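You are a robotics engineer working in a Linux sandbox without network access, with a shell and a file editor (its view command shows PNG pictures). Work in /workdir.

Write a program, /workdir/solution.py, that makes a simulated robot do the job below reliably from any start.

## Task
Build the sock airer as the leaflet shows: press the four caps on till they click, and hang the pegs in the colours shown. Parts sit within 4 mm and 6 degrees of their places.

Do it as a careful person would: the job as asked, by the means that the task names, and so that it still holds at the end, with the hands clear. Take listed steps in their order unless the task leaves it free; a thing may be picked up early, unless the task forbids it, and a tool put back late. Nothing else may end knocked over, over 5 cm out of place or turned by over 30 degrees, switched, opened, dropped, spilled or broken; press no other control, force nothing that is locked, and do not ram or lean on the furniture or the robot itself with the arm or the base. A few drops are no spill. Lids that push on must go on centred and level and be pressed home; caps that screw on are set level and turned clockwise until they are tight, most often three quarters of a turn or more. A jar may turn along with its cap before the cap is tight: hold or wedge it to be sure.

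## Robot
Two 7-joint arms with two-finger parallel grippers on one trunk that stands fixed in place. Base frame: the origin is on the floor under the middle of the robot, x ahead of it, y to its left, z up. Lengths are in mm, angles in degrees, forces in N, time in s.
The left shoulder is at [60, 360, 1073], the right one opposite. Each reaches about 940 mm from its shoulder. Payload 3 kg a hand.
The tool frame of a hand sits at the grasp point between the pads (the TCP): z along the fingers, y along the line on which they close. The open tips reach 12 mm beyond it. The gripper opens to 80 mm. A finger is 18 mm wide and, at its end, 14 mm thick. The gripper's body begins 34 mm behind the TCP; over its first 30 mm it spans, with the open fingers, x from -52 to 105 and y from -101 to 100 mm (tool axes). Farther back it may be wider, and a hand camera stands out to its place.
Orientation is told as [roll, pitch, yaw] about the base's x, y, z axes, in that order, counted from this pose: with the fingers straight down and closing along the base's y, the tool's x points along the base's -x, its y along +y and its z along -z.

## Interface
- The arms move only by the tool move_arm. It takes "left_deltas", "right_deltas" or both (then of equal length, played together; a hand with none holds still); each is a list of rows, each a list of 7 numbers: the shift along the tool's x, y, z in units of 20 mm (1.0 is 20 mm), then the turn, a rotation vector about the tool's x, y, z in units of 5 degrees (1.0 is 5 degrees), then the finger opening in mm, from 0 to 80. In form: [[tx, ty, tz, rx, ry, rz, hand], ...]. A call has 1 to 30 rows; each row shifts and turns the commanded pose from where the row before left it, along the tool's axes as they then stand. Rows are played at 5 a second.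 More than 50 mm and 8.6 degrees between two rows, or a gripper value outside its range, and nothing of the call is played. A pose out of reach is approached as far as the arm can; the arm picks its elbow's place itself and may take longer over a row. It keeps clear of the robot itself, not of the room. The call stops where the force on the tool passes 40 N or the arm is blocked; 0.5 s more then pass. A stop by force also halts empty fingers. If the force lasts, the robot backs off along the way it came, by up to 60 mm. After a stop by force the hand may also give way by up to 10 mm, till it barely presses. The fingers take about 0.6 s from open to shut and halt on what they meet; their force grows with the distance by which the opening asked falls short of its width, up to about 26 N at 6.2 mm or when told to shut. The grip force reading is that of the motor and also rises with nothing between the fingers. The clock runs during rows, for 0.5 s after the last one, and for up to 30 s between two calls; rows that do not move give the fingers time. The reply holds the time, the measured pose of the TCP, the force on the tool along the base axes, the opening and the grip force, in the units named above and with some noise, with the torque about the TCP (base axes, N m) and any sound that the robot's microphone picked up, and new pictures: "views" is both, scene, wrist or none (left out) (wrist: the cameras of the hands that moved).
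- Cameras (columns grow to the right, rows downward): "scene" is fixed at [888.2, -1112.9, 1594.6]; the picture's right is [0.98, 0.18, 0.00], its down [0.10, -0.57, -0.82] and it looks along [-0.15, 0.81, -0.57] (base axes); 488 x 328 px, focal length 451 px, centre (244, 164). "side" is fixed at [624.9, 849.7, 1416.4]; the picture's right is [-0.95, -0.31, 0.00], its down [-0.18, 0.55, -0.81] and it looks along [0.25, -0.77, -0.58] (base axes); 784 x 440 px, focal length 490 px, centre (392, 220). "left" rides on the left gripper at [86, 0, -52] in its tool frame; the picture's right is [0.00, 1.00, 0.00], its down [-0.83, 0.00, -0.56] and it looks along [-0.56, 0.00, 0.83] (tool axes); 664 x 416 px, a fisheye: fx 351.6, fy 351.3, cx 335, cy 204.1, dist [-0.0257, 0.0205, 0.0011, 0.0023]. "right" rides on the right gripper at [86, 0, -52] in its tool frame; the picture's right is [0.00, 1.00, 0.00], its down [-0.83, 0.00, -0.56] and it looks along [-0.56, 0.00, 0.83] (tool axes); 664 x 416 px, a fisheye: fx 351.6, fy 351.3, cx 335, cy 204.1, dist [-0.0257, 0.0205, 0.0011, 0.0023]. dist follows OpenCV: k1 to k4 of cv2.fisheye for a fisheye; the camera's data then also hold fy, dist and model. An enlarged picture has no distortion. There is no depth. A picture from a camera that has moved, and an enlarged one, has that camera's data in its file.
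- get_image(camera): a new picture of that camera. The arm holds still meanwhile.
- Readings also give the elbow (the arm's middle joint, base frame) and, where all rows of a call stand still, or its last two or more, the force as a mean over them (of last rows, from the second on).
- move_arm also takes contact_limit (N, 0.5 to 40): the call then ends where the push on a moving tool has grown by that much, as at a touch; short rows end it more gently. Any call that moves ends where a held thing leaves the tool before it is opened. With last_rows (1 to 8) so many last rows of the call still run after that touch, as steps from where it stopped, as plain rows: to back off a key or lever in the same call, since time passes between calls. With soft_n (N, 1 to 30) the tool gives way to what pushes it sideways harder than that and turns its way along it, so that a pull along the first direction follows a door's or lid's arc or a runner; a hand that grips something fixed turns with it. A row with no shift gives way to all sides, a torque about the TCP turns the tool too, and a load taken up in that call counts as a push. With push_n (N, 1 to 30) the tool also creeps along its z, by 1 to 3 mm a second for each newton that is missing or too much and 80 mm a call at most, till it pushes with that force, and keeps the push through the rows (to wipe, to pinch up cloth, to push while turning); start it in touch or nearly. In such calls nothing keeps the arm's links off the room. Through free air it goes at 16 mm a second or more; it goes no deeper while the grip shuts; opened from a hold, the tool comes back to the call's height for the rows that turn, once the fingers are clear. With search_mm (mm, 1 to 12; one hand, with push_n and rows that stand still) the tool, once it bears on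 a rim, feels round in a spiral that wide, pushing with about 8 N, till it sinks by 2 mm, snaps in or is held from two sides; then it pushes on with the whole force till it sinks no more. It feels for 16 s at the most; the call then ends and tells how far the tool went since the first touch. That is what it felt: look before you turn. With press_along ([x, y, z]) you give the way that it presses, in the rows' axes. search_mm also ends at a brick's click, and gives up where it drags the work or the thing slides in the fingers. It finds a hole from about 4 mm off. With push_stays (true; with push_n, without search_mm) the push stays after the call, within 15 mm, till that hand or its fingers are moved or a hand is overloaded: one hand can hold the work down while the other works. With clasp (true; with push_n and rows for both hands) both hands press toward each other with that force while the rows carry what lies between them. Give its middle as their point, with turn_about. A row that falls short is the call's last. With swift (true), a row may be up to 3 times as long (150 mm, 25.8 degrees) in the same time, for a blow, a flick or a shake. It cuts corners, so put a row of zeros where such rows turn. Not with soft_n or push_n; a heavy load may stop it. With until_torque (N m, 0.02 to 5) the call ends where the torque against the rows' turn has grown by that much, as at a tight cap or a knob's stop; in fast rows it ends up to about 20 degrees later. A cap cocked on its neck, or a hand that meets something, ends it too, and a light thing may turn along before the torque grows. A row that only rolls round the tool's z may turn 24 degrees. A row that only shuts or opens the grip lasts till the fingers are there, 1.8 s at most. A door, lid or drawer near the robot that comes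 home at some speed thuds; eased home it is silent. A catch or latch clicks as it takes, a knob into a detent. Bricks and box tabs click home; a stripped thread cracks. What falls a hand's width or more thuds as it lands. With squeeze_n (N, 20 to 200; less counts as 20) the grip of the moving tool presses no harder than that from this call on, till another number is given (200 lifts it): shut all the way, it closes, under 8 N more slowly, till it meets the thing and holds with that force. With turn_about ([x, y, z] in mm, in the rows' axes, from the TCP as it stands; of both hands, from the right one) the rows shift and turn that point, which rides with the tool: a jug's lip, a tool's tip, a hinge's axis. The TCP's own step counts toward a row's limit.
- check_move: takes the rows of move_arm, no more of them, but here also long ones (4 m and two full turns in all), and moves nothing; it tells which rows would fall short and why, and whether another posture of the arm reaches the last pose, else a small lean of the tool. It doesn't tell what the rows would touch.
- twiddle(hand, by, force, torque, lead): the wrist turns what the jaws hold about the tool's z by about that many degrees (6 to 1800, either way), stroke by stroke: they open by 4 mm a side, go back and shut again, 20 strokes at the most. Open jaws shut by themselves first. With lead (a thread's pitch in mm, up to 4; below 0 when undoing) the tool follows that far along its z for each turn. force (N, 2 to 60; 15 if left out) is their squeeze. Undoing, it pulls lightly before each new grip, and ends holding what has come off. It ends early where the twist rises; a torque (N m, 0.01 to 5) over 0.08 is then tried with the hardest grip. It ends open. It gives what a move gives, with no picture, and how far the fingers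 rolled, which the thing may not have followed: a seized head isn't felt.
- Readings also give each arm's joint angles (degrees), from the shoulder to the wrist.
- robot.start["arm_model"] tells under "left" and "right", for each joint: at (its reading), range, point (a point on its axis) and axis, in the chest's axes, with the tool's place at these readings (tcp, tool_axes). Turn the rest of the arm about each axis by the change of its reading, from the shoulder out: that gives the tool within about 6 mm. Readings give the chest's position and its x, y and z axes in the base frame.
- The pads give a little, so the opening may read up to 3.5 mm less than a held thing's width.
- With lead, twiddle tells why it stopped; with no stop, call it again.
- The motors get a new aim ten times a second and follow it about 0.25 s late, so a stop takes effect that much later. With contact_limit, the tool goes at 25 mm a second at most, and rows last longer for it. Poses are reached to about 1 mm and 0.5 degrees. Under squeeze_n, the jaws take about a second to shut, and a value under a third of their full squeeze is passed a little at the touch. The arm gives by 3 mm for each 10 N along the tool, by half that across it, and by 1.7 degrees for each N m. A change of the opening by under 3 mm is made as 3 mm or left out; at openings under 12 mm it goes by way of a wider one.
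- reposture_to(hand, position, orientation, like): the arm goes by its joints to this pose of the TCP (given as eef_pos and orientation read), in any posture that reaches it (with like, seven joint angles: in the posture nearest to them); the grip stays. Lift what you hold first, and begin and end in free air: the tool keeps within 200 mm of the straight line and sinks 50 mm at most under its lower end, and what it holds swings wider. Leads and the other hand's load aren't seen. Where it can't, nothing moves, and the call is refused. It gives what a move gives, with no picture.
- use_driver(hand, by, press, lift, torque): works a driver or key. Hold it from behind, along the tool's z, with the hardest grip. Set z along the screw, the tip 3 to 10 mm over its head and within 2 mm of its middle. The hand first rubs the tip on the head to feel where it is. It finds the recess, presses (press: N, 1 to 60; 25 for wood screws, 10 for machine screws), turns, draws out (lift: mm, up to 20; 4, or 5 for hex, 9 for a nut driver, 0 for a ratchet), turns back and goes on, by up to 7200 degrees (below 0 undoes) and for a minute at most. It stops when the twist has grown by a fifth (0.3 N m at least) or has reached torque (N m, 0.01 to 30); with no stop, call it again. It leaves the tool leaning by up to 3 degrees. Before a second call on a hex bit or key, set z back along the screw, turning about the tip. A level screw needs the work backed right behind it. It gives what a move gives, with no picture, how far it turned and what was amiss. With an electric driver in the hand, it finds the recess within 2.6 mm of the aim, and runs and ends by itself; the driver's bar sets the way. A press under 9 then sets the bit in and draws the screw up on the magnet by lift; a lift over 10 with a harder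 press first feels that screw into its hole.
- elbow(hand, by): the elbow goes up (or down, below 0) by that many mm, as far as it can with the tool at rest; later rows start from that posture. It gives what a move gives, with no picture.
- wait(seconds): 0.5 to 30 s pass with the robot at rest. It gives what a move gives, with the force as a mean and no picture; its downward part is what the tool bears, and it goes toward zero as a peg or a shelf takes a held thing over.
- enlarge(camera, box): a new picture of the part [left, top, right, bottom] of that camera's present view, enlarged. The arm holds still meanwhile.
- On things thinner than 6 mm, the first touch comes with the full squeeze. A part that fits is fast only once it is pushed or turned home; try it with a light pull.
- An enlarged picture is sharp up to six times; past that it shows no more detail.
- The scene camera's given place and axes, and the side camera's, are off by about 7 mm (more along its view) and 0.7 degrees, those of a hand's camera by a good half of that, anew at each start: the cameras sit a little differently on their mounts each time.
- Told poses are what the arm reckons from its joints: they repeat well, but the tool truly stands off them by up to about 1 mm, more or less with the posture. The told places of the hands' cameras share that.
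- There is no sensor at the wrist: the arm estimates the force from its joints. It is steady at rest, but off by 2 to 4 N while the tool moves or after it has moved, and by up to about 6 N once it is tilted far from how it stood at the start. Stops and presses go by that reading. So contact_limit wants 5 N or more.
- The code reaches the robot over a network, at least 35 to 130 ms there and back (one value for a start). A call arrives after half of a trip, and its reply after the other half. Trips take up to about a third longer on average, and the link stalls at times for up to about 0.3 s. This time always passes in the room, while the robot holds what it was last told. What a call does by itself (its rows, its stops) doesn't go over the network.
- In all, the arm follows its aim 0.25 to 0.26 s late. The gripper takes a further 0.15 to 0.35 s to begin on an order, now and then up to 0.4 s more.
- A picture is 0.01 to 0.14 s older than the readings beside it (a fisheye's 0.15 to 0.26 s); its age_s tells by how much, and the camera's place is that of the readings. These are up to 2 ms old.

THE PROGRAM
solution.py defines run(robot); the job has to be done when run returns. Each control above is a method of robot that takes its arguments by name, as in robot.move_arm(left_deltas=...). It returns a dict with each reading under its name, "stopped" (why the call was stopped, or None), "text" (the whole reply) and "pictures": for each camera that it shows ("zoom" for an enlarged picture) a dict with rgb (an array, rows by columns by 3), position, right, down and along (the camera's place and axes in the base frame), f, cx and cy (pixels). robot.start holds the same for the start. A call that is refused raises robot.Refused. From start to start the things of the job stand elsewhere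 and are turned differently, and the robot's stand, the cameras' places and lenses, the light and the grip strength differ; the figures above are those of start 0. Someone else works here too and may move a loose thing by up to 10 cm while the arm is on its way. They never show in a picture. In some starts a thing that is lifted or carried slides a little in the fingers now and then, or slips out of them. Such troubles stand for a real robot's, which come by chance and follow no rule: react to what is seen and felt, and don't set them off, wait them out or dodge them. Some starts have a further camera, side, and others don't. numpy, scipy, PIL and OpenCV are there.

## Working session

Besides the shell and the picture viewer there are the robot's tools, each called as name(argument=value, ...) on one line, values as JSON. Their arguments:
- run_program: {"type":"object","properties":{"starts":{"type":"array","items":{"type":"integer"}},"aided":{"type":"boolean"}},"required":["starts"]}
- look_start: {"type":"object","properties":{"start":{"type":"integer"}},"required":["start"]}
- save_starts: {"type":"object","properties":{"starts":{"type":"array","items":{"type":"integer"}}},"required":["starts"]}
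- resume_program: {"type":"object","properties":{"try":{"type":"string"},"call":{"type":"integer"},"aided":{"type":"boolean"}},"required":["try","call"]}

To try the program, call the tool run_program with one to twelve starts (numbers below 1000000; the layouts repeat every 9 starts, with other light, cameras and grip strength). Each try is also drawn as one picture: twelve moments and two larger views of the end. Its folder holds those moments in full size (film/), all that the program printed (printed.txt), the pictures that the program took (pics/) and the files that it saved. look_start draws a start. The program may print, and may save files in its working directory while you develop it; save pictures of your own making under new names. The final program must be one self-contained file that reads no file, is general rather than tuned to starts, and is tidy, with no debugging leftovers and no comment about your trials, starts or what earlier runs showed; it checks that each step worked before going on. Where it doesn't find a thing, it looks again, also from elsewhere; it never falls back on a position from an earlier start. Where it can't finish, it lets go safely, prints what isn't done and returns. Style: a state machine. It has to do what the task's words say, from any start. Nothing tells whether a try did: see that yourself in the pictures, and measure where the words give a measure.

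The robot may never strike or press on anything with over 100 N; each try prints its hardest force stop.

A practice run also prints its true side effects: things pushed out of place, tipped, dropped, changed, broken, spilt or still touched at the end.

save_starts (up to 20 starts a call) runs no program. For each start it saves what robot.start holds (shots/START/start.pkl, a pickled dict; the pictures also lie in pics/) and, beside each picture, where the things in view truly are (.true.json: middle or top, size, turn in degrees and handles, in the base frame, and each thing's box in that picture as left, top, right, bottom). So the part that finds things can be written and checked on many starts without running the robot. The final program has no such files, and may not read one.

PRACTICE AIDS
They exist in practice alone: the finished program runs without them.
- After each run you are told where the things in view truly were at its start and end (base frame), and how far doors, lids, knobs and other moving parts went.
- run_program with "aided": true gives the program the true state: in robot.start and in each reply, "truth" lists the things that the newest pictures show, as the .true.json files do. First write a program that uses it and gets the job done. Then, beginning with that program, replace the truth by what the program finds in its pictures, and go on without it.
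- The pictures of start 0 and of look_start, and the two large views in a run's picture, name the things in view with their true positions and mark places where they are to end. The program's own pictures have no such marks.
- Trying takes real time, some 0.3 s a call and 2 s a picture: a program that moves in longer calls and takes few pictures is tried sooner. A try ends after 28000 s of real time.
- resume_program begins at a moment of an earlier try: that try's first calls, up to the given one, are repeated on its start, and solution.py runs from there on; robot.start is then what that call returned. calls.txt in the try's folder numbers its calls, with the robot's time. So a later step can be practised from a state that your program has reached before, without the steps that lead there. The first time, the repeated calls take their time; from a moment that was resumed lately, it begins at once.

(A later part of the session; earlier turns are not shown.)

```bash
cd /workdir; wc -l src/*.py dev/*.py; cat src/a_geometry.py src/b_kinematics.py src/c_shapes.py
```

```text
   145 src/a_geometry.py
   123 src/b_kinematics.py
   206 src/c_shapes.py
   218 src/d_vision.py
   176 src/e_arm.py
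   196 src/f_finding.py
   129 src/g_scene.py
   385 src/h_planning.py
   363 src/i_builder.py
    54 dev/cal1.py
    55 dev/cal2.py
    27 dev/col.py
    33 dev/d1.py
   130 dev/dbg.py
    12 dev/dm.py
    24 dev/e1.py
    27 dev/e2.py
    38 dev/e3.py
    44 dev/e4.py
    19 dev/e5.py
    12 dev/e6.py
    20 dev/f1.py
    26 dev/f2.py
     9 dev/f3.py
    27 dev/kfit.py
    11 dev/lay.py
     7 dev/ld.py
    29 dev/m1.py
    20 dev/m2.py
    32 dev/m3.py
    52 dev/m4.py
     8 dev/mk.py
    19 dev/mklay.py
    24 dev/mklay2.py
    42 dev/mock.py
    12 dev/mont.py
     7 dev/multi.py
    30 dev/ov.py
    16 dev/p1.py
    10 dev/rf.py
     7 dev/s1.py
    31 dev/s2.py
    16 dev/show.py
    18 dev/t1.py
     6 dev/t2.py
    28 dev/t3.py
    17 dev/t4.py
    26 dev/tb.py
    20 dev/vt.py
    65 dev/xlib.py
     6 dev/z.py
  3057 total
"""Builds the sock airer that the leaflet shows.

The job runs as a state machine (class Builder).  Lengths are in mm, angles in
degrees, poses are 4 x 4 matrices in the robot's base frame.
"""
import itertools
from collections import Counter
from dataclasses import dataclass, field
from enum import Enum, auto

import cv2
import numpy as np
from scipy.spatial.transform import Rotation

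# --------------------------------------------------------------------------
# Geometry
# --------------------------------------------------------------------------

X, Y, UP = np.eye(3)
FINGERS_DOWN = np.diag([-1.0, 1.0, -1.0])


class Trouble(Exception):
    """A step did not work out; the state machine looks again and retries."""


def unit(v):
    v = np.asarray(v, float)
    return v / np.maximum(np.linalg.norm(v, axis=-1, keepdims=True), 1e-9)


def turn(axis, degrees):
    return Rotation.from_rotvec(np.radians(degrees) * np.asarray(axis, float)).as_matrix()


def pose_of(position=(0, 0, 0), axes=np.eye(3)):
    pose = np.eye(4)
    pose[:3, :3], pose[:3, 3] = axes, position
    return pose


def flat_pose(x, y, z, yaw):
    return pose_of((x, y, z), turn(UP, yaw))


def shifted(pose, by):
    pose = np.array(pose, float)
    pose[..., :3, 3] += by
    return pose


def raised(pose, by):
    return shifted(pose, by * UP)


def inverse(pose):
    return pose_of(-pose[:3, :3].T @ pose[:3, 3], pose[:3, :3].T)


def place(pose, points):
    return np.asarray(points, float) @ pose[:3, :3].T + pose[:3, 3]


def heading(vector):
    return np.degrees(np.arctan2(vector[1], vector[0]))


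def direction(degrees):
    return turn(UP, degrees) @ X


def wrapped(degrees, period=360.0):
    return (degrees + period / 2) % period - period / 2


def angle_between(a, b):
    return np.degrees(np.arccos(np.clip(unit(a) @ unit(b), -1, 1)))


def apart(a, b):
    """Distance and angle between two poses."""
    angle = Rotation.from_matrix(a[:3, :3].T @ b[:3, :3]).magnitude()
    return np.linalg.norm(a[:3, 3] - b[:3, 3]), np.degrees(angle)


def aligning(a, b):
    """The shortest rotation that takes direction a to direction b."""
    axis = np.cross(a, b)
    if np.linalg.norm(axis) < 1e-6:
        axis = np.cross(a, X if abs(unit(a)[0]) < 0.9 else Y)
    return turn(unit(axis), angle_between(a, b))


def hand_axes(yaw, lean=0.0):
    """Tool axes: straight down, turned by yaw, then leant so that the camera rises."""
    return turn(UP, yaw) @ turn(Y, lean) @ FINGERS_DOWN


def grid(*ranges):
    return np.array(list(itertools.product(*ranges)), float)


class Boxes:
    """A set of oriented boxes, for clearances and lines of sight."""
    FAR = 110.0

    def __init__(self, items):
        self.poses = np.array([pose for pose, _ in items]).reshape(-1, 4, 4)
        self.halves = np.array([half for _, half in items], float).reshape(-1, 3)
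        self.spans = np.einsum("nab,nb->na", np.abs(self.poses[:, :3, :3]), self.halves)

    def distance(self, points):
        """Signed distance from each point to the nearest box, up to FAR."""
        points = np.asarray(points, np.float32)
        flat = points.reshape(-1, 3)
        nearest = np.full(len(flat), self.FAR, np.float32)
        low, high = flat.min(0, initial=1e9) - self.FAR, flat.max(0, initial=-1e9) + self.FAR
        near = np.all((self.poses[:, :3, 3] + self.spans > low) & (self.poses[:, :3, 3] - self.spans < high), axis=1)
        for pose, half in zip(self.poses[near].astype(np.float32), self.halves[near].astype(np.float32)):
            a, b, c = (np.abs((flat - pose[:3, 3]) @ pose[:3, :3]) - half).T
            outside = np.sqrt(np.maximum(a, 0) ** 2 + np.maximum(b, 0) ** 2 + np.maximum(c, 0) ** 2)
            nearest = np.minimum(nearest, outside + np.minimum(np.maximum(np.maximum(a, b), c), 0))
        return nearest.reshape(points.shape[:-1])

    def hide(self, eye, points, margin=0.0):
        """Which points have a box between them and the eye."""
        hidden = np.zeros(len(points), bool)
        for pose, half in zip(self.poses, self.halves + margin):
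            start = (eye - pose[:3, 3]) @ pose[:3, :3]
            ray = (points - eye) @ pose[:3, :3] + 1e-9
            a, b = (-half - start) / ray, (half - start) / ray
            enter, leave = np.minimum(a, b).max(1), np.maximum(a, b).min(1)
            hidden |= (enter < leave) & (leave > 0) & (enter < 1 - 1.5 * margin / np.linalg.norm(ray, axis=1))
        return hidden


def box(xs, ys, zs):
    """An axis-parallel box as (pose, half sizes)."""
    spans = np.array([xs, ys, zs], float)
    return pose_of(spans.mean(1)), np.abs(spans[:, 1] - spans[:, 0]) / 2


def placed_boxes(pose, items):
    return [(pose @ local, half) for local, half in items]


# --------------------------------------------------------------------------
# The arm's kinematics and bulk
# --------------------------------------------------------------------------

TIP = 12.1            # how far the finger tips reach beyond the TCP
FINGER_HALF = 9.0     # half of a finger's width
REST_POSTURE = np.array([0.0, 30.0, 0.0, 120.0, 0.0, 40.0, 0.0])
ELBOW_BEND = 46.0     # least bend of the elbow; straighter, the arm sticks


def balls(points, radius):
    return np.c_[points, np.full(len(points), radius)]


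def finger_balls(opening):
    tips = grid((-7, 0, 7), (2, 7, 12), (10.1, 4, -3))
    shanks = grid((-6, 6), (5, 16), (-14,)), grid((-6, 6), (8, 22), (-27,))
    one = np.vstack([balls(tips, 2), balls(shanks[0], 5), balls(shanks[1], 6)])
    one[:, 1] += opening / 2
    return np.vstack([one, one * (1, -1, 1, 1)])


PALM_BALLS = np.vstack([
    balls(grid((-9, 9), np.linspace(-88, 88, 9), (-48,)), 14),
    balls(grid((0,), np.linspace(-72, 72, 5), (-78,)), 32),
    balls(grid((-38,), (-14, 14), (-58, -78, -98)), 15),
    [(92, 0, -62, 21), (70, 0, -82, 11), (50, 0, -96, 11)],
    balls(grid((0,), (0,), (-130, -170, -210, -245)), 52),
    balls(grid((0,), (-60, 60), (-122,)), 30)])


def hand_boxes(opening):
    """What the hand hides from its own camera, in the tool frame."""
    items = [box((-32, 32), (-102, 102), (-105, -38)), box((-18, 18), (-102, 102), (-40, -33))]
    for side in (1, -1):
        inner = opening / 2
        items.append(box((-9.5, 9.5), (side * inner, side * (inner + 14.5)), (-10, 9.5)))
        items.append(box((-11, 11), (side * (inner + 6), side * (inner + 28)), (-36, -6)))
    return items


class Kinematics:
    """Forward and inverse kinematics of one arm, for many poses at a time."""

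    def __init__(self, model, chest, inward):
        self.at = np.array(model["at"], float)
        self.low, self.high = np.array(model["range"], float).T
        self.points = place(chest, model["point"])
        self.axes = unit(np.array(model["axis"]) @ chest[:3, :3].T)
        axes = Rotation.from_matrix(np.array(model["tool_axes"]).T).as_matrix()
        self.tool = chest @ pose_of(model["tcp"], axes)
        self.shoulder = self.points[0]
        self.link_balls = self._link_balls(inward)

    def _link_balls(self, inward):
        """Balls round the forearm and wrist; the forearm's strut lies on the inner side."""
        wrist, back = self.points[5], unit(self.points[3] - self.points[5])
        along = self.axes[4] * np.sign(self.axes[4] @ back)
        strut = self.axes[5] * np.sign(self.axes[5] @ self.axes[3]) * inward
        spots = [(0, -5, 58), (0, 35, 58), (0, 75, 55), (55, 85, 42), (110, 80, 40), (165, 55, 52),
                 (215, 10, 62), (280, 0, 62), (345, 0, 62)]
        items = [(*(wrist + a * along + b * strut), r) for a, b, r in spots]
        return np.array(items + [(*(self.points[3] + b * strut), 68) for b in (-50, 50)])

    def links(self, joints):
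        """The motion of each link from the model's posture: (7, n, 4, 4)."""
        motion, result = np.broadcast_to(np.eye(4), (len(joints), 4, 4)), []
        for point, axis, angle in zip(self.points, self.axes, np.radians(joints - self.at).T):
            cross = np.cross(np.eye(3), axis)
            step = np.tile(np.eye(4), (len(joints), 1, 1))
            step[:, :3, :3] += (np.sin(angle)[:, None, None] * cross
                                + (1 - np.cos(angle))[:, None, None] * (cross @ cross))
            step[:, :3, 3] = point - step[:, :3, :3] @ point
            motion = motion @ step
            result.append(motion)
        return np.array(result)

    def _linearised(self, joints, poses):
        links = self.links(joints)
        tool = links[-1] @ self.tool
        axes = np.einsum("jnab,jb->nja", links[:, :, :3, :3], self.axes)
        points = np.einsum("jnab,jb->nja", links[:, :, :3, :3], self.points)
        points += links[:, :, :3, 3].transpose(1, 0, 2)
        jacobian = np.concatenate([np.cross(axes, tool[:, None, :3, 3] - points) / 400, axes], 2)
        turns = Rotation.from_matrix(poses[:, :3, :3] @ tool[:, :3, :3].transpose(0, 2, 1)).as_rotvec()
        return jacobian.transpose(0, 2, 1), np.c_[(poses[:, :3, 3] - tool[:, :3, 3]) / 400, turns]

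    def first_guess(self, poses):
        joints = np.tile(self.at, (len(poses), 1))
        joints[:, :6] = (0, 35, 0, 95, 0, 50)
        offset = poses[:, :3, 3] - self.shoulder
        joints[:, 0] = np.degrees(np.arctan2(offset[:, 1], offset[:, 0])) * np.sign(self.axes[0][2])
        links = self.links(joints)
        change = (links[-1] @ self.tool)[:, :3, :3].transpose(0, 2, 1) @ poses[:, :3, :3]
        roll = np.degrees(np.arctan2(change[:, 1, 0] - change[:, 0, 1], change[:, 0, 0] + change[:, 1, 1]))
        middle = (self.low[6] + self.high[6]) / 2
        roll *= np.sign(self.axes[6] @ self.tool[:3, 2])
        joints[:, 6] = middle + wrapped(joints[:, 6] + roll - middle)
        return joints

    def solve(self, poses, guess=None, rounds=30):
        """The postures that the arm would take at these poses, and their margins in degrees."""
        poses = np.asarray(poses)
        joints = self.first_guess(poses) if guess is None else np.array(guess, float)
        for _ in range(rounds):
            jacobian, error = self._linearised(joints, poses)
            pull = -0.4 * np.radians(joints - REST_POSTURE)
            rest = error - np.einsum("nab,nb->na", jacobian, pull)
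            gram = jacobian @ jacobian.transpose(0, 2, 1) + 1e-4 * np.eye(6)
            step = pull + np.einsum("nab,na->nb", jacobian, np.linalg.solve(gram, rest[..., None])[..., 0])
            joints += np.degrees(step / np.maximum(1, np.abs(step).max(1, keepdims=True) / 0.35))
            joints[:, 3] = np.maximum(joints[:, 3], ELBOW_BEND - 10)
        margins = np.minimum(joints - self.low, self.high - joints).min(1) - 8
        margins = np.minimum(margins, joints[:, 3] - ELBOW_BEND)
        missed = np.linalg.norm(self._linearised(joints, poses)[1], axis=1) > 0.02
        return joints, np.where(missed, -90.0, margins)

    def arm_balls(self, joints):
        """Centres of the forearm's balls in these postures: (n, balls, 3)."""
        forearm = self.links(joints)[4]
        return self.link_balls[:, :3] @ forearm[:, :3, :3].transpose(0, 2, 1) + forearm[:, None, :3, 3]


# --------------------------------------------------------------------------
# The parts of the kit
# --------------------------------------------------------------------------

TABLE = 740.0
TRAY_HALF = np.array([95.8, 151.0])
TRAY_FLOOR, TRAY_RIM, SOCKET_TOP = 6.0, 16.6, 35.8
SOCKET_X, SOCKET_Y, SOCKET_HALF, MOUTH_HALF = 73.0, 128.0, 11.4, 8.3
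LEG_SHOULDER, LEG_LENGTH = 174.0, 212.0
SLAT = 12.0           # thickness of rails and bars
PEG_HOLES = (75.0, 25.0, -25.0, -75.0)
PEG_NECK, PEG_LENGTH, PEG_IN_BLOCK = 67.0, 83.0, 5.0
CAP_HEIGHT = 19.5
BLOCK_HEIGHT, BLOCK_MARGIN = 32.0, 28.0
LEAFLET_HEIGHT = 270.0
ROWS = {"far": SOCKET_X, "near": -SOCKET_X}
SIDES = {"right": -SOCKET_Y, "left": SOCKET_Y}

# Colours as log(R/G) and log(B/G) less those of the table, and how far they may stray.
COLOURS = {
    "table": (0.0, 0.0, 0.10), "teal": (-1.05, 0.21, 0.62), "white": (-0.20, 0.20, 0.15),
    "grey": (-0.27, 0.28, 0.17), "wood": (0.03, -0.15, 0.11), "red": (0.90, 0.10, 0.42),
    "yellow": (0.03, -1.05, 0.55), "purple": (0.17, 0.85, 0.36), "blue": (-0.58, 0.73, 0.36)}
PEG_COLOURS = ("red", "yellow", "purple", "blue")


def ring(radius, z, centre=(0, 0), count=32):
    angles = np.linspace(0, 2 * np.pi, count, endpoint=False)
    return np.c_[centre[0] + radius * np.cos(angles), centre[1] + radius * np.sin(angles), np.full(count, z)]


def lathe(*profile):
    return np.vstack([ring(radius, z) for radius, z in profile])


def rounded(half_x, half_y, radius, z):
    """The corners of a rectangle with rounded corners, counter-clockwise."""
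    arcs = []
    for quarter, (sx, sy) in enumerate(((1, 1), (-1, 1), (-1, -1), (1, -1))):
        angles = np.radians(90 * quarter + np.linspace(0, 90, 5))
        arcs.append(np.c_[sx * (half_x - radius) + radius * np.cos(angles),
                          sy * (half_y - radius) + radius * np.sin(angles), np.full(5, z)])
    return np.vstack(arcs)


def along_loop(corners, spacing):
    """Evenly spaced points on a closed line, and its tangents there."""
    loop = np.vstack([corners, corners[:1]])
    steps = np.diff(loop, axis=0)
    run = np.r_[0, np.cumsum(np.linalg.norm(steps, axis=1))]
    at = np.arange(spacing / 2, run[-1], spacing)
    index = np.searchsorted(run, at) - 1
    return loop[index] + unit(steps[index]) * (at - run[index])[:, None], unit(steps[index])


def face_edges(loops):
    """Edge points of a flat face, as rows of point, way out of the face, and face normal."""
    rows = []
    for corners, spacing, is_hole, normal in loops:
        points, tangents = along_loop(corners, spacing)
        out = np.cross(tangents, UP) * (-1 if is_hole else 1)
        rows.append(np.c_[points, out, np.tile(normal, (len(points), 1))])
    return np.vstack(rows)


@dataclass
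class Shape:
    """What a part looks like and how much room it takes, in its own frame."""
    solids: list                 # convex pieces, for the outline
    boxes: list                  # for clearances and lines of sight
    creases: np.ndarray = field(default_factory=lambda: np.zeros((0, 9)))
    axis: int = 2                # the long axis, or the axis of a round part
    width: float = 0.0           # across the fingers

    def __post_init__(self):
        self.corners = np.vstack(self.solids or [self.creases[:, :3]])
        self.centre = (self.corners.min(0) + self.corners.max(0)) / 2
        skins = [place(pose, grid(*[np.linspace(-h, h, max(2, int(h / 7) + 1)) for h in half]))
                 for pose, half in self.boxes]
        self.skin = np.vstack(skins or [self.corners])


def tiles(corners, along_x, along_y):
    """Cuts a slab into pieces, which stay convex in a fisheye's picture."""
    xs, ys = (np.linspace(corners[:, k].min(), corners[:, k].max(), n + 1) for k, n in enumerate((along_x, along_y)))
    return [np.unique(np.clip(corners, (xs[i], ys[j], -1e3), (xs[i + 1], ys[j + 1], 1e3)), axis=0)
            for i in range(along_x) for j in range(along_y)]


def slat_shape(half_length, half_width, holes):
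    loops = []
    for side in (1, -1):
        z = side * SLAT / 2
        loops.append((rounded(half_length, half_width, 6, z), 4.0, False, side * UP))
        loops += [(ring(radius, z, (x, 0)), 1.3, True, side * UP) for x, radius in holes]
    body = np.vstack([rounded(half_length, half_width, 6, z) for z in (-SLAT / 2, SLAT / 2)])
    bulk = box((-half_length, half_length), (-half_width, half_width), (-SLAT / 2, SLAT / 2))
    return Shape(tiles(body, 5, 1), [bulk], face_edges(loops), axis=0, width=2 * half_width)


def socket_edges():
    """The edges round a socket's top, and those at the foot of the chamfer in its mouth."""
    rows = []
    for out in map(direction, (0, 90, 180, 270)):
        across = np.linspace(-0.9, 0.9, 14)[:, None] * np.cross(UP, out)
        rows.append(np.c_[SOCKET_HALF * (out + across) + SOCKET_TOP * UP, np.tile((*-UP, *out), (14, 1))])
        rows.append(np.c_[MOUTH_HALF * (out + across) + (SOCKET_TOP - 1.7) * UP,
                          np.tile((*-out, *unit(UP - out)), (14, 1))])
    return np.vstack(rows)


def base_shape():
    hx, hy = TRAY_HALF
    levels = ((3.5, 0.0), (2.6, 2.0), (0.0, TRAY_RIM - 1.2), (1.0, TRAY_RIM))
    tray = np.vstack([rounded(hx - inset, hy - inset, 11 - inset, z) for inset, z in levels])
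    solids, creases = tiles(tray, 3, 5), []
    boxes = [box((-hx, hx), (-hy, hy), (0, TRAY_FLOOR))]
    for side in (1, -1):
        boxes.append(box((side * (hx - 3), side * hx), (-hy, hy), (0, TRAY_RIM)))
        boxes.append(box((-hx, hx), (side * (hy - 3), side * hy), (0, TRAY_RIM)))
    for x, y in grid((SOCKET_X, -SOCKET_X), (SOCKET_Y, -SOCKET_Y)):
        xs, ys = (x - SOCKET_HALF, x + SOCKET_HALF), (y - SOCKET_HALF, y + SOCKET_HALF)
        solids.append(grid(xs, ys, (TRAY_FLOOR, SOCKET_TOP)))
        boxes.append(box(xs, ys, (0, SOCKET_TOP)))
        creases.append(socket_edges() + np.r_[x, y, np.zeros(7)])
    return Shape(solids, boxes, np.vstack(creases), axis=1)


def leg_shape():
    def square(half, *heights):
        return grid((-half, half), (-half, half), heights)
    solids = [np.vstack([square(6, 0), square(8, 3, 60)]), square(8, 60, 120), square(8, 120, LEG_SHOULDER),
              lathe((5, LEG_SHOULDER), (5, LEG_LENGTH - 6), (1.9, LEG_LENGTH))]
    boxes = [box((-8, 8), (-8, 8), (0, LEG_SHOULDER)), box((-5, 5), (-5, 5), (LEG_SHOULDER, LEG_LENGTH))]
    return Shape(solids, boxes, width=16.0)


def peg_shape(sunk=0.0):
    tip = ((5.9, sunk),) if sunk else ((3, 0), (5.9, 6))
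    solids = [lathe(*tip, (5.9, PEG_NECK)),
              lathe((8.8, PEG_NECK), (10, PEG_NECK + 2), (10, PEG_LENGTH - 4.6), (7, PEG_LENGTH))]
    boxes = [box((-5.5, 5.5), (-5.5, 5.5), (0, PEG_NECK)), box((-9.5, 9.5), (-9.5, 9.5), (PEG_NECK, PEG_LENGTH))]
    return Shape(solids, boxes, width=20.0)


def cap_shape():
    solid = lathe((9.9, 0), (9.9, CAP_HEIGHT - 4.2), (8.6, CAP_HEIGHT - 1.7), (6.7, CAP_HEIGHT))
    return Shape([solid], [box((-9.5, 9.5), (-9.5, 9.5), (0, CAP_HEIGHT))], width=20.0)


def finger_shape(opening):
    """The edges of the black pads and grey fingers; the way out leads to the darker side."""
    edges = (((9, 9.45, -4.7), (9, 9.45, 8.3), -Y), ((9, 14.25, -4.7), (9, 14.25, 8.3), Y),
             ((9, 2.5, 9.3), (9, 8.4, 9.3), -UP), ((9, 10.4, 9.3), (9, 13.2, 9.3), UP),
             ((-9, 3, -5.6), (-9, 7.5, -5.6), UP), ((9, 16.7, -7.55), (9, 24.7, -20.05), (0, 0.84, 0.54)))
    rows = []
    for start, end, out in edges:
        points = np.linspace(start, end, int(np.linalg.norm(np.subtract(end, start)) / 0.7))
        rows.append(np.c_[points + opening / 2 * Y, np.tile((*out, *X), (len(points), 1))])
    rows = np.vstack(rows)
    return Shape([], [], np.vstack([rows, rows * np.tile((1, -1, 1), 3)]))


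SHAPES = {
    "base": base_shape(), "leg": leg_shape(), "peg": peg_shape(), "cap": cap_shape(),
    "rail": slat_shape(86, 11, [(SOCKET_X, 5.7), (-SOCKET_X, 5.7)]),
    "bar": slat_shape(141, 13, [(SOCKET_Y, 5.5), (-SOCKET_Y, 5.5)] + [(x, 6.4) for x in PEG_HOLES])}
PEG_ABOVE_BLOCK = peg_shape(BLOCK_HEIGHT - PEG_IN_BLOCK)
KIT_COLOURS = {"base": "teal", "leg": "white", "rail": "grey", "bar": "wood", "cap": "teal"}


# How a part can rest on a level surface: its pose above that surface.
ON_ITS_SIDE = turn(Y, -90)
RESTING = {
    "base": [np.eye(4)], "rail": [pose_of(SLAT / 2 * UP)], "bar": [pose_of(SLAT / 2 * UP)],
    "leg": [pose_of((LEG_LENGTH / 2, 0, 8), ON_ITS_SIDE)],
    "cap": [np.eye(4), pose_of((CAP_HEIGHT / 2, 0, 10), ON_ITS_SIDE), pose_of(CAP_HEIGHT * UP, turn(Y, 180))],
    "peg": [pose_of(PEG_IN_BLOCK * UP), pose_of((PEG_LENGTH / 2, 0, 5.5), turn(Y, -86.3))]}


@dataclass(eq=False)
class Part:
    kind: str
    colour: str
    pose: np.ndarray

    @property
    def shape(self):
        return SHAPES[self.kind]

    @property
    def centre(self):
        return place(self.pose, self.shape.centre)

    @property
    def boxes(self):
        return placed_boxes(self.pose, self.shape.boxes)

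    @property
    def skin(self):
        return place(self.pose, self.shape.skin)

    @property
    def upright(self):
        return self.pose[2, 2] > 0.9
```

```bash
cd /workdir; cat src/d_vision.py src/e_arm.py
```

```text
# --------------------------------------------------------------------------
# Pictures, and fitting shapes to their edges
# --------------------------------------------------------------------------

def tones(rgb):
    """log(R/G), log(B/G) and log brightness: shade changes only the last."""
    logs = np.log(np.maximum(rgb, 0) + 2)
    return np.stack([logs[..., 0] - logs[..., 1], logs[..., 2] - logs[..., 1], logs[..., 1]], -1)


def likeness(tone, colour):
    """Near 1 where the tone (less the table's) has that colour, near 0 elsewhere."""
    red, blue, spread = COLOURS[colour]
    off = np.hypot(tone[..., 0] - red, tone[..., 1] - blue) / spread
    return 1 / (1 + off ** 4)


class Lens:
    """Maps points to pixels for a camera at a pose (x right, y down, z ahead)."""

    def __init__(self, picture, pose):
        self.pose, self.eye = pose, pose[:3, 3]
        self.size = np.array(picture["rgb"].shape[1::-1])
        self.focus = np.array([picture["f"], picture.get("fy", picture["f"])])
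        self.centre = np.array([picture["cx"], picture["cy"]]) - 0.5
        self.bend = picture["dist"] if picture.get("model") == "fisheye" else None

    def depth(self, points):
        return (points - self.eye) @ self.pose[:3, 2]

    def pixels(self, points):
        local = (np.asarray(points, float) - self.eye) @ self.pose[:3, :3]
        if self.bend is None:
            return self.centre + self.focus * local[..., :2] / np.maximum(local[..., 2:], 1.0)
        side = np.linalg.norm(local[..., :2], axis=-1, keepdims=True) + 1e-9
        angle = np.minimum(np.arctan2(side, local[..., 2:]), 1.5)
        angle = angle * (1 + sum(k * angle ** (2 * i + 2) for i, k in enumerate(self.bend)))
        return self.centre + self.focus * local[..., :2] * angle / side

    def rays(self, pixels):
        flat = (np.asarray(pixels, float) - self.centre) / self.focus
        if self.bend is not None:
            bent = np.linalg.norm(flat, axis=-1, keepdims=True) + 1e-9
            angle = bent
            for _ in range(6):
                angle = bent / (1 + sum(k * angle ** (2 * i + 2) for i, k in enumerate(self.bend)))
            flat = flat * np.tan(angle) / bent
        return unit(np.concatenate([flat, np.ones_like(flat[..., :1])], -1) @ self.pose[:3, :3].T)

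    def on_level(self, pixels, z):
        rays = self.rays(pixels)
        return self.eye + rays * (z - self.eye[2]) / np.minimum(rays[..., 2:], -1e-6)

    def frames(self, pixels, margin=0.0):
        return np.all((pixels >= margin) & (pixels <= self.size - 1 - margin), axis=-1)


class View(Lens):
    """A picture with its camera, the table's tone in it, and the hand that is in the way."""

    def __init__(self, picture, pose, table_tone, hand=()):
        super().__init__(picture, pose)
        self.rgb = picture["rgb"].astype(np.float32)
        self.table_tone, self.hand = table_tone, list(hand)

    def sample(self, pixels, image=None):
        pixels = np.asarray(pixels, np.float32)
        rows = pixels.reshape(len(pixels), -1, 2)
        image = self.rgb if image is None else image
        values = cv2.remap(image, rows[..., 0], rows[..., 1], cv2.INTER_LINEAR, borderMode=cv2.BORDER_REPLICATE)
        return values.reshape(pixels.shape[:-1] + image.shape[2:])

    def tone_image(self, blur=1.0):
        return tones(cv2.GaussianBlur(self.rgb, (0, 0), blur)) - self.table_tone.astype(np.float32)


@dataclass
class Fit:
    pose: np.ndarray
    support: float = 0.0     # the share of the visible edge points that lie on an edge
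    seen: int = 0            # how many edge points were visible

    def good(self, support=0.55, seen=25):
        return self.support >= support and self.seen >= seen


def outline(view, shape, pose, spacing=4.0):
    """Points of the shape on its outline in this view, and the outward ways in the picture."""
    hulls, points, normals = [], [np.zeros((0, 3))], [np.zeros((0, 2))]
    for solid in shape.solids:
        world = place(pose, solid)
        if view.depth(world).min() < 8:
            continue
        pixels = view.pixels(world)
        order = cv2.convexHull(pixels.astype(np.float32), returnPoints=False)[:, 0]
        if len(order) < 3:
            continue
        loop = np.r_[order, order[:1]]
        steps = np.diff(pixels[loop], axis=0)
        lengths = np.linalg.norm(steps, axis=1) + 1e-9
        run = np.r_[0, np.cumsum(lengths)]
        at = np.arange(spacing / 2, run[-1], max(spacing, run[-1] / 250))
        index = np.searchsorted(run, at) - 1
        share = ((at - run[index]) / lengths[index])[:, None]
        points.append(solid[loop[index]] * (1 - share) + solid[loop[index + 1]] * share)
        out = unit(steps)[:, ::-1] * (1, -1)
        out *= np.sign(np.sum(out * (pixels[order] - pixels[order].mean(0)), axis=1, keepdims=True))
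        normals.append(out[index])
        hulls.append((out, np.sum(out * pixels[order], axis=1)))
    points, normals = np.vstack(points), np.vstack(normals)
    beyond = view.pixels(place(pose, points)) + 1.5 * normals
    free = np.ones(len(points), bool)
    for out, limits in hulls:
        free &= np.any(beyond @ out.T > limits, axis=1)
    return points[free], normals[free]


def edge_points(view, shape, pose, blockers):
    """The shape's visible edge points, their outward ways, and which of them are creases."""
    points, normals = outline(view, shape, pose)
    creases = shape.creases
    at = place(pose, creases[:, :3])
    facing = np.sum(unit(view.eye - at) * (creases[:, 6:] @ pose[:3, :3].T), axis=1) > 0.2
    creases, at = creases[facing], at[facing]
    tangents = np.cross(creases[:, 3:6], creases[:, 6:]) @ pose[:3, :3].T
    across = unit(view.pixels(at + 0.1 * tangents) - view.pixels(at))[:, ::-1] * (1, -1)
    outward = view.pixels(at + 0.1 * creases[:, 3:6] @ pose[:3, :3].T) - view.pixels(at)
    across *= np.sign(np.sum(across * outward, axis=1, keepdims=True))
    is_crease = np.r_[np.zeros(len(points), bool), np.ones(len(creases), bool)]
    points, normals = np.vstack([points, creases[:, :3]]), np.vstack([normals, across])
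    world = place(pose, points)
    visible = view.frames(view.pixels(world), 6) & (view.depth(world) > 8)
    visible[visible] = ~blockers.hide(view.eye, world[visible], 1.0)
    return points[visible], normals[visible], is_crease[visible]


def edge_candidates(view, pixels, normals, is_crease, colour, reach):
    """Along each normal: the places of edges, and how well each suits the part's edge."""
    steps = np.arange(-reach - 6, reach + 7)
    line = pixels[:, None] + steps[:, None] * normals[:, None]
    tangents = (normals[:, ::-1] * (1, -1))[:, None]
    profile = np.mean([view.sample(line + s * tangents) for s in (-2.4, -1.2, 0, 1.2, 2.4)], axis=0)
    smooth = cv2.GaussianBlur(profile, (7, 1), 1.0)
    slope = np.linalg.norm(np.gradient(smooth, axis=1), axis=2)
    means = tones(cv2.blur(profile, (3, 1))) - view.table_tone
    inside, outside = np.roll(means, 3, axis=1), np.roll(means, -3, axis=1)
    darker = np.clip((inside[..., 2] - outside[..., 2]) / 0.3, 0, 1)
    contrast = np.clip(np.linalg.norm(inside - outside, axis=2) / 0.25, 0, 1)
    if colour is None:
        suits = darker
    else:
        own, other = likeness(inside, colour), likeness(outside, colour)
        change = np.clip(own - other, 0, 1)
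        suits = np.where(is_crease[:, None], own * np.maximum(darker, 0.6 * change),
                         np.maximum(change * contrast, 0.3 * own * contrast))
    left, right = np.roll(slope, 1, axis=1), np.roll(slope, -1, axis=1)
    peak = (slope >= left) & (slope > right) & (np.abs(steps) <= reach) & view.frames(line, 3)
    strongest = cv2.dilate(slope, np.ones((1, 9), np.uint8))
    suits = suits * peak * (slope / (strongest + 1e-6)) ** 2 * slope / (slope + 0.02 * smooth.mean(2) + 0.3)
    return steps + 0.5 * (left - right) / np.minimum(left - 2 * slope + right, -1e-6) * peak, suits


def fit_shape(sights, colour, pose, slack, reach=5.0, frame=np.eye(3), pivot=None, blockers=()):
    """Moves a part from its guessed pose till its edges lie on those of the pictures.

    sights are pairs of a view and a shape; slack says how far the part may shift along
    and turn about the axes of frame; reach is how far an edge is sought.
    """
    pivot = place(pose, sights[0][1].centre) if pivot is None else pivot
    slack = np.asarray(slack, float)

    def moved(change):
        axes = Rotation.from_rotvec(frame @ np.radians(change[3:] * slack[3:])).as_matrix()
        return pose_of(pivot + frame @ (change[:3] * slack[:3]) - axes @ pivot, axes) @ pose

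    change, result = np.zeros(6), Fit(pose)
    for span in np.geomspace(reach, 0.7, 7):
        now, rows = moved(change), []
        nudged = [moved(change + 1e-3 * e) for e in np.eye(6)]
        for view, shape in sights:
            points, normals, is_crease = edge_points(view, shape, now, Boxes(view.hand + list(blockers)))
            if not len(points):
                continue
            pixels = view.pixels(place(now, points))
            scale = view.focus[0] / view.depth(place(now, points))
            window = np.maximum(span * scale, 2.5)
            places, suits = edge_candidates(view, pixels, normals, is_crease, colour, int(min(window.max(), 90)))
            best = np.argmax(suits * np.exp(-(places / window[:, None]) ** 2), axis=1)
            pick = np.arange(len(points)), best
            slopes = [np.sum((view.pixels(place(p, points)) - pixels) * normals, axis=1) * 1e3 for p in nudged]
            unit_error = np.maximum(0.25 * span * scale, 0.6)
            rows.append(np.c_[np.c_[np.array(slopes).T, places[pick]] / unit_error[:, None], suits[pick]])
        if sum(len(r) for r in rows) < 8:
            return Fit(pose)
        rows = np.vstack(rows)
        slopes, offsets, suits = rows[:, :6], rows[:, 6], rows[:, 7]
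        step = np.zeros(6)
        for width in (4.0, 2.0, 1.5, 1.0, 1.0):
            weights = suits / (1 + ((offsets - slopes @ step) / width) ** 2) ** 2
            step = np.linalg.solve((slopes.T * weights) @ slopes + np.eye(6), (slopes.T * weights) @ offsets - change)
        change = change + step
        hits = (np.abs(offsets - slopes @ step) < 2.2) & (suits > 0.08)
        result = Fit(moved(change), hits.mean(), len(hits))
    return result



def coverage(view, shape, pose, colour, blockers=()):
    """How much more of the part's colour lies just within its outline than just beyond it."""
    points, normals, is_crease = edge_points(view, shape, pose, Boxes(view.hand + list(blockers)))
    world, normals = place(pose, points[~is_crease]), normals[~is_crease]
    if len(world) < 5:
        return 0.0
    pixels, step = view.pixels(world), normals * (view.focus[0] / view.depth(world))[:, None]
    inside, outside = (likeness(tones(np.mean([view.sample(pixels + mm * step) for mm in band], axis=0))
                                - view.table_tone, colour) for band in ((-3, -4, -5), (3, 4, 5)))
    return float(np.mean(np.maximum(inside - outside, 0)))

# --------------------------------------------------------------------------
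# Driving an arm
# --------------------------------------------------------------------------

ROW_SHIFT, ROW_TURN, MOST_ROWS = 42.0, 8.0, 30
IN_HAND = (4, 0.4, 4, 0.7, 6, 0.7)      # the freedom of a held part, in the tool's axes
SLIDES = sorted(grid((0, -6, 6), (0, 6), (0, -8, 8, -18, 18)), key=np.linalg.norm)


def between(start, end, share):
    change = Rotation.from_matrix(start[:3, :3].T @ end[:3, :3]).as_rotvec()
    return pose_of(start[:3, 3] + share * (end[:3, 3] - start[:3, 3]),
                   start[:3, :3] @ Rotation.from_rotvec(share * change).as_matrix())


def paced(path, step):
    """Cuts a path into rows of at most that step, which start and end gently."""
    spans = [max(shift / step, angle / ROW_TURN, 1e-6) for shift, angle in map(apart, path, path[1:])]
    run = np.r_[0, np.cumsum(spans)]
    speeds = np.ones(max(1, int(np.ceil(run[-1]))))
    if step > 15:
        speeds = np.r_[0.5, speeds[1:], 0.6, 0.25]
    poses = []
    for at in np.cumsum(speeds) / speeds.sum() * run[-1]:
        k = min(np.searchsorted(run, at), len(spans)) - 1
        poses.append(between(path[k], path[k + 1], (at - run[k]) / spans[k]))
    return poses


def picture_pose(picture):
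    axes = np.c_[picture["right"], picture["down"], picture["along"]]
    return pose_of(picture["position"], Rotation.from_matrix(axes).as_matrix())


class Arm:
    """One arm with its hand and the camera on it."""

    def __init__(self, robot, name):
        self.robot, self.name, self.side = robot, name, 1 if name == "left" else -1
        chest = pose_of(robot.start["chest position"], np.array(robot.start["chest axes"]).T)
        self.kinematics = Kinematics(robot.start["arm_model"][name], chest, -self.side)
        self.clicked = False
        self.read(robot.start)
        self.asked = self.opening
        picture = robot.start["pictures"].get(name) or self.snap()
        self.mount = inverse(self.pose) @ picture_pose(picture)         # the camera, as told
        self.mount_error, self.calibrated = np.eye(4), False
        self.table_tone = np.zeros(3)
        self.load, self.hold = None, None                               # a held part and its place in the hand

    @property
    def parking(self):
        return pose_of((430, self.side * 480, 1080), hand_axes(0))

    @property
    def parked(self):
        return apart(self.pose, self.parking)[0] < 30

    def read(self, reply):
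        name = self.name
        axes = Rotation.from_euler("xyz", reply[name + "_orientation"], degrees=True).as_matrix()
        self.pose = pose_of(reply[name + "_eef_pos"], axes @ FINGERS_DOWN)
        self.joints = np.array(reply[name + "_joint angles"], float)
        self.opening = reply[name + "_grip_width"]
        self.clicked |= any(sound in str(reply.get("heard")) for sound in ("click", "snap"))
        return reply

    def follow(self, path, step=ROW_SHIFT, rest=0, opening=None, **options):
        """Plays a path from the present pose, then sets the fingers and rests; gives the last reply."""
        poses = [self.pose] + paced([self.pose] + list(path), step)
        rows = []
        for before, after in zip(poses, poses[1:]):
            change = inverse(before) @ after
            turning = Rotation.from_matrix(change[:3, :3]).as_rotvec(degrees=True)
            rows.append([*change[:3, 3] / 20, *turning / 5, self.still_row()[6]])
        self.asked = self.asked if opening is None else opening
        return self.play(rows + [self.still_row()] * rest, **options)

    def still_row(self):
        return [0.0] * 6 + [float(np.clip(self.asked, 0, 80))]

    def play(self, rows, **options):
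        for chunk in np.array_split(np.array(rows), -(-len(rows) // MOST_ROWS)):
            reply = self.read(self.robot.move_arm(**{self.name + "_deltas": chunk.tolist()}, **options))
            if reply["stopped"]:
                break
        if self.load:
            self.load.pose = self.pose @ self.hold
        return reply

    def go(self, *path, step=ROW_SHIFT, rest=0, opening=None):
        """A move through free air, which has to arrive."""
        stopped = self.follow(path, step, rest, opening)["stopped"]
        self.check_load()
        shift, angle = apart(self.pose, path[-1])
        if stopped or shift > 20 or angle > 5:
            raise Trouble(f"the {self.name} arm did not arrive: {stopped or 'out of reach'}")

    def settle(self, pose, tolerance=0.5):
        for _ in range(3):
            shift, angle = apart(self.pose, pose)
            if shift < tolerance and angle < tolerance:
                break
            self.go(pose, step=10)

    def feel(self, pose, limit=8.0, step=5.0):
        """Moves slowly till there or till something pushes back; gives the reply."""
        reply = self.follow([pose], step, contact_limit=limit)
        self.check_load()
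        return reply

    def press(self, limits):
        """Presses straight down, harder each time, till something clicks."""
        for limit in limits:
            if not self.clicked:
                self.feel(raised(self.pose, -40), limit, step=1.5)

    def grip(self, opening, rest=1):
        self.asked = opening
        return self.play([self.still_row()] * rest)

    def holds(self, width):
        return width - 4.5 < self.opening < width + 1.5

    def check_load(self):
        if self.load and self.opening < 0.4 * self.load.shape.width:
            raise Trouble(f"the {self.load.kind} has slipped from the {self.name} hand")

    def snap(self):
        return self.robot.get_image(camera=self.name)["pictures"][self.name]

    def view_of(self, picture):
        told = pose_of(place(self.pose, self.mount[:3, 3]), picture_pose(picture)[:3, :3])
        camera = self.pose @ self.mount_error @ inverse(self.pose) @ told
        return View(picture, camera, self.table_tone, placed_boxes(self.pose, hand_boxes(self.opening)))

    def look(self):
        view = self.view_of(self.snap())
        self.check_load()
        return view

    def enlarge(self, corners):
        reply = self.robot.enlarge(camera=self.name, box=[int(v) for v in corners])
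        return self.view_of(reply["pictures"]["zoom"])

    def calibrate(self):
        """Finds how the camera really sits, from pictures of the fingers at two openings."""
        sights = []
        for opening in (30, 80):
            self.grip(opening, rest=3)
            sights.append((View(self.snap(), self.mount, np.zeros(3)), finger_shape(self.opening)))
        frame, eye = self.mount[:3, :3], self.mount[:3, 3]
        fits = [fit_shape(sights, None, pose_of(frame @ guess), (2.5, 2.5, 4, 0.25, 0.25, 0.25), 3, frame, eye)
                for guess in grid((0, -3, 3), (0, -3, 3), (0, -5, 5))]
        best = max(fits, key=lambda fit: fit.support)
        self.calibrated = best.good(0.6)
        if self.calibrated:
            self.mount_error = inverse(best.pose)

    def find_load(self, view, blockers):
        """Sees how the held part really sits between the fingers; small slides are the likelier."""
        load, found = self.load, []
        for dx, dz, swing in SLIDES:
            guess = self.pose @ pose_of((dx, 0, dz), turn(Y, swing)) @ self.hold
            fit = fit_shape([(view, load.shape)], load.colour, guess, IN_HAND, 4, self.pose[:3, :3], self.pose[:3, 3],
                            blockers)
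            shift, angle = apart(fit.pose @ inverse(self.hold), self.pose)
            found.append((fit.support * fit.good(0) - min(0.03 * shift + 0.015 * angle, 0.2), fit))
            if found[-1][0] > 0.8:
                break
        _, best = max(found, key=lambda item: item[0])
        if not best.good(0.45):
            raise Trouble(f"the {load.kind} sits badly in the {self.name} hand")
        load.pose, self.hold = best.pose, inverse(self.pose) @ best.pose
```

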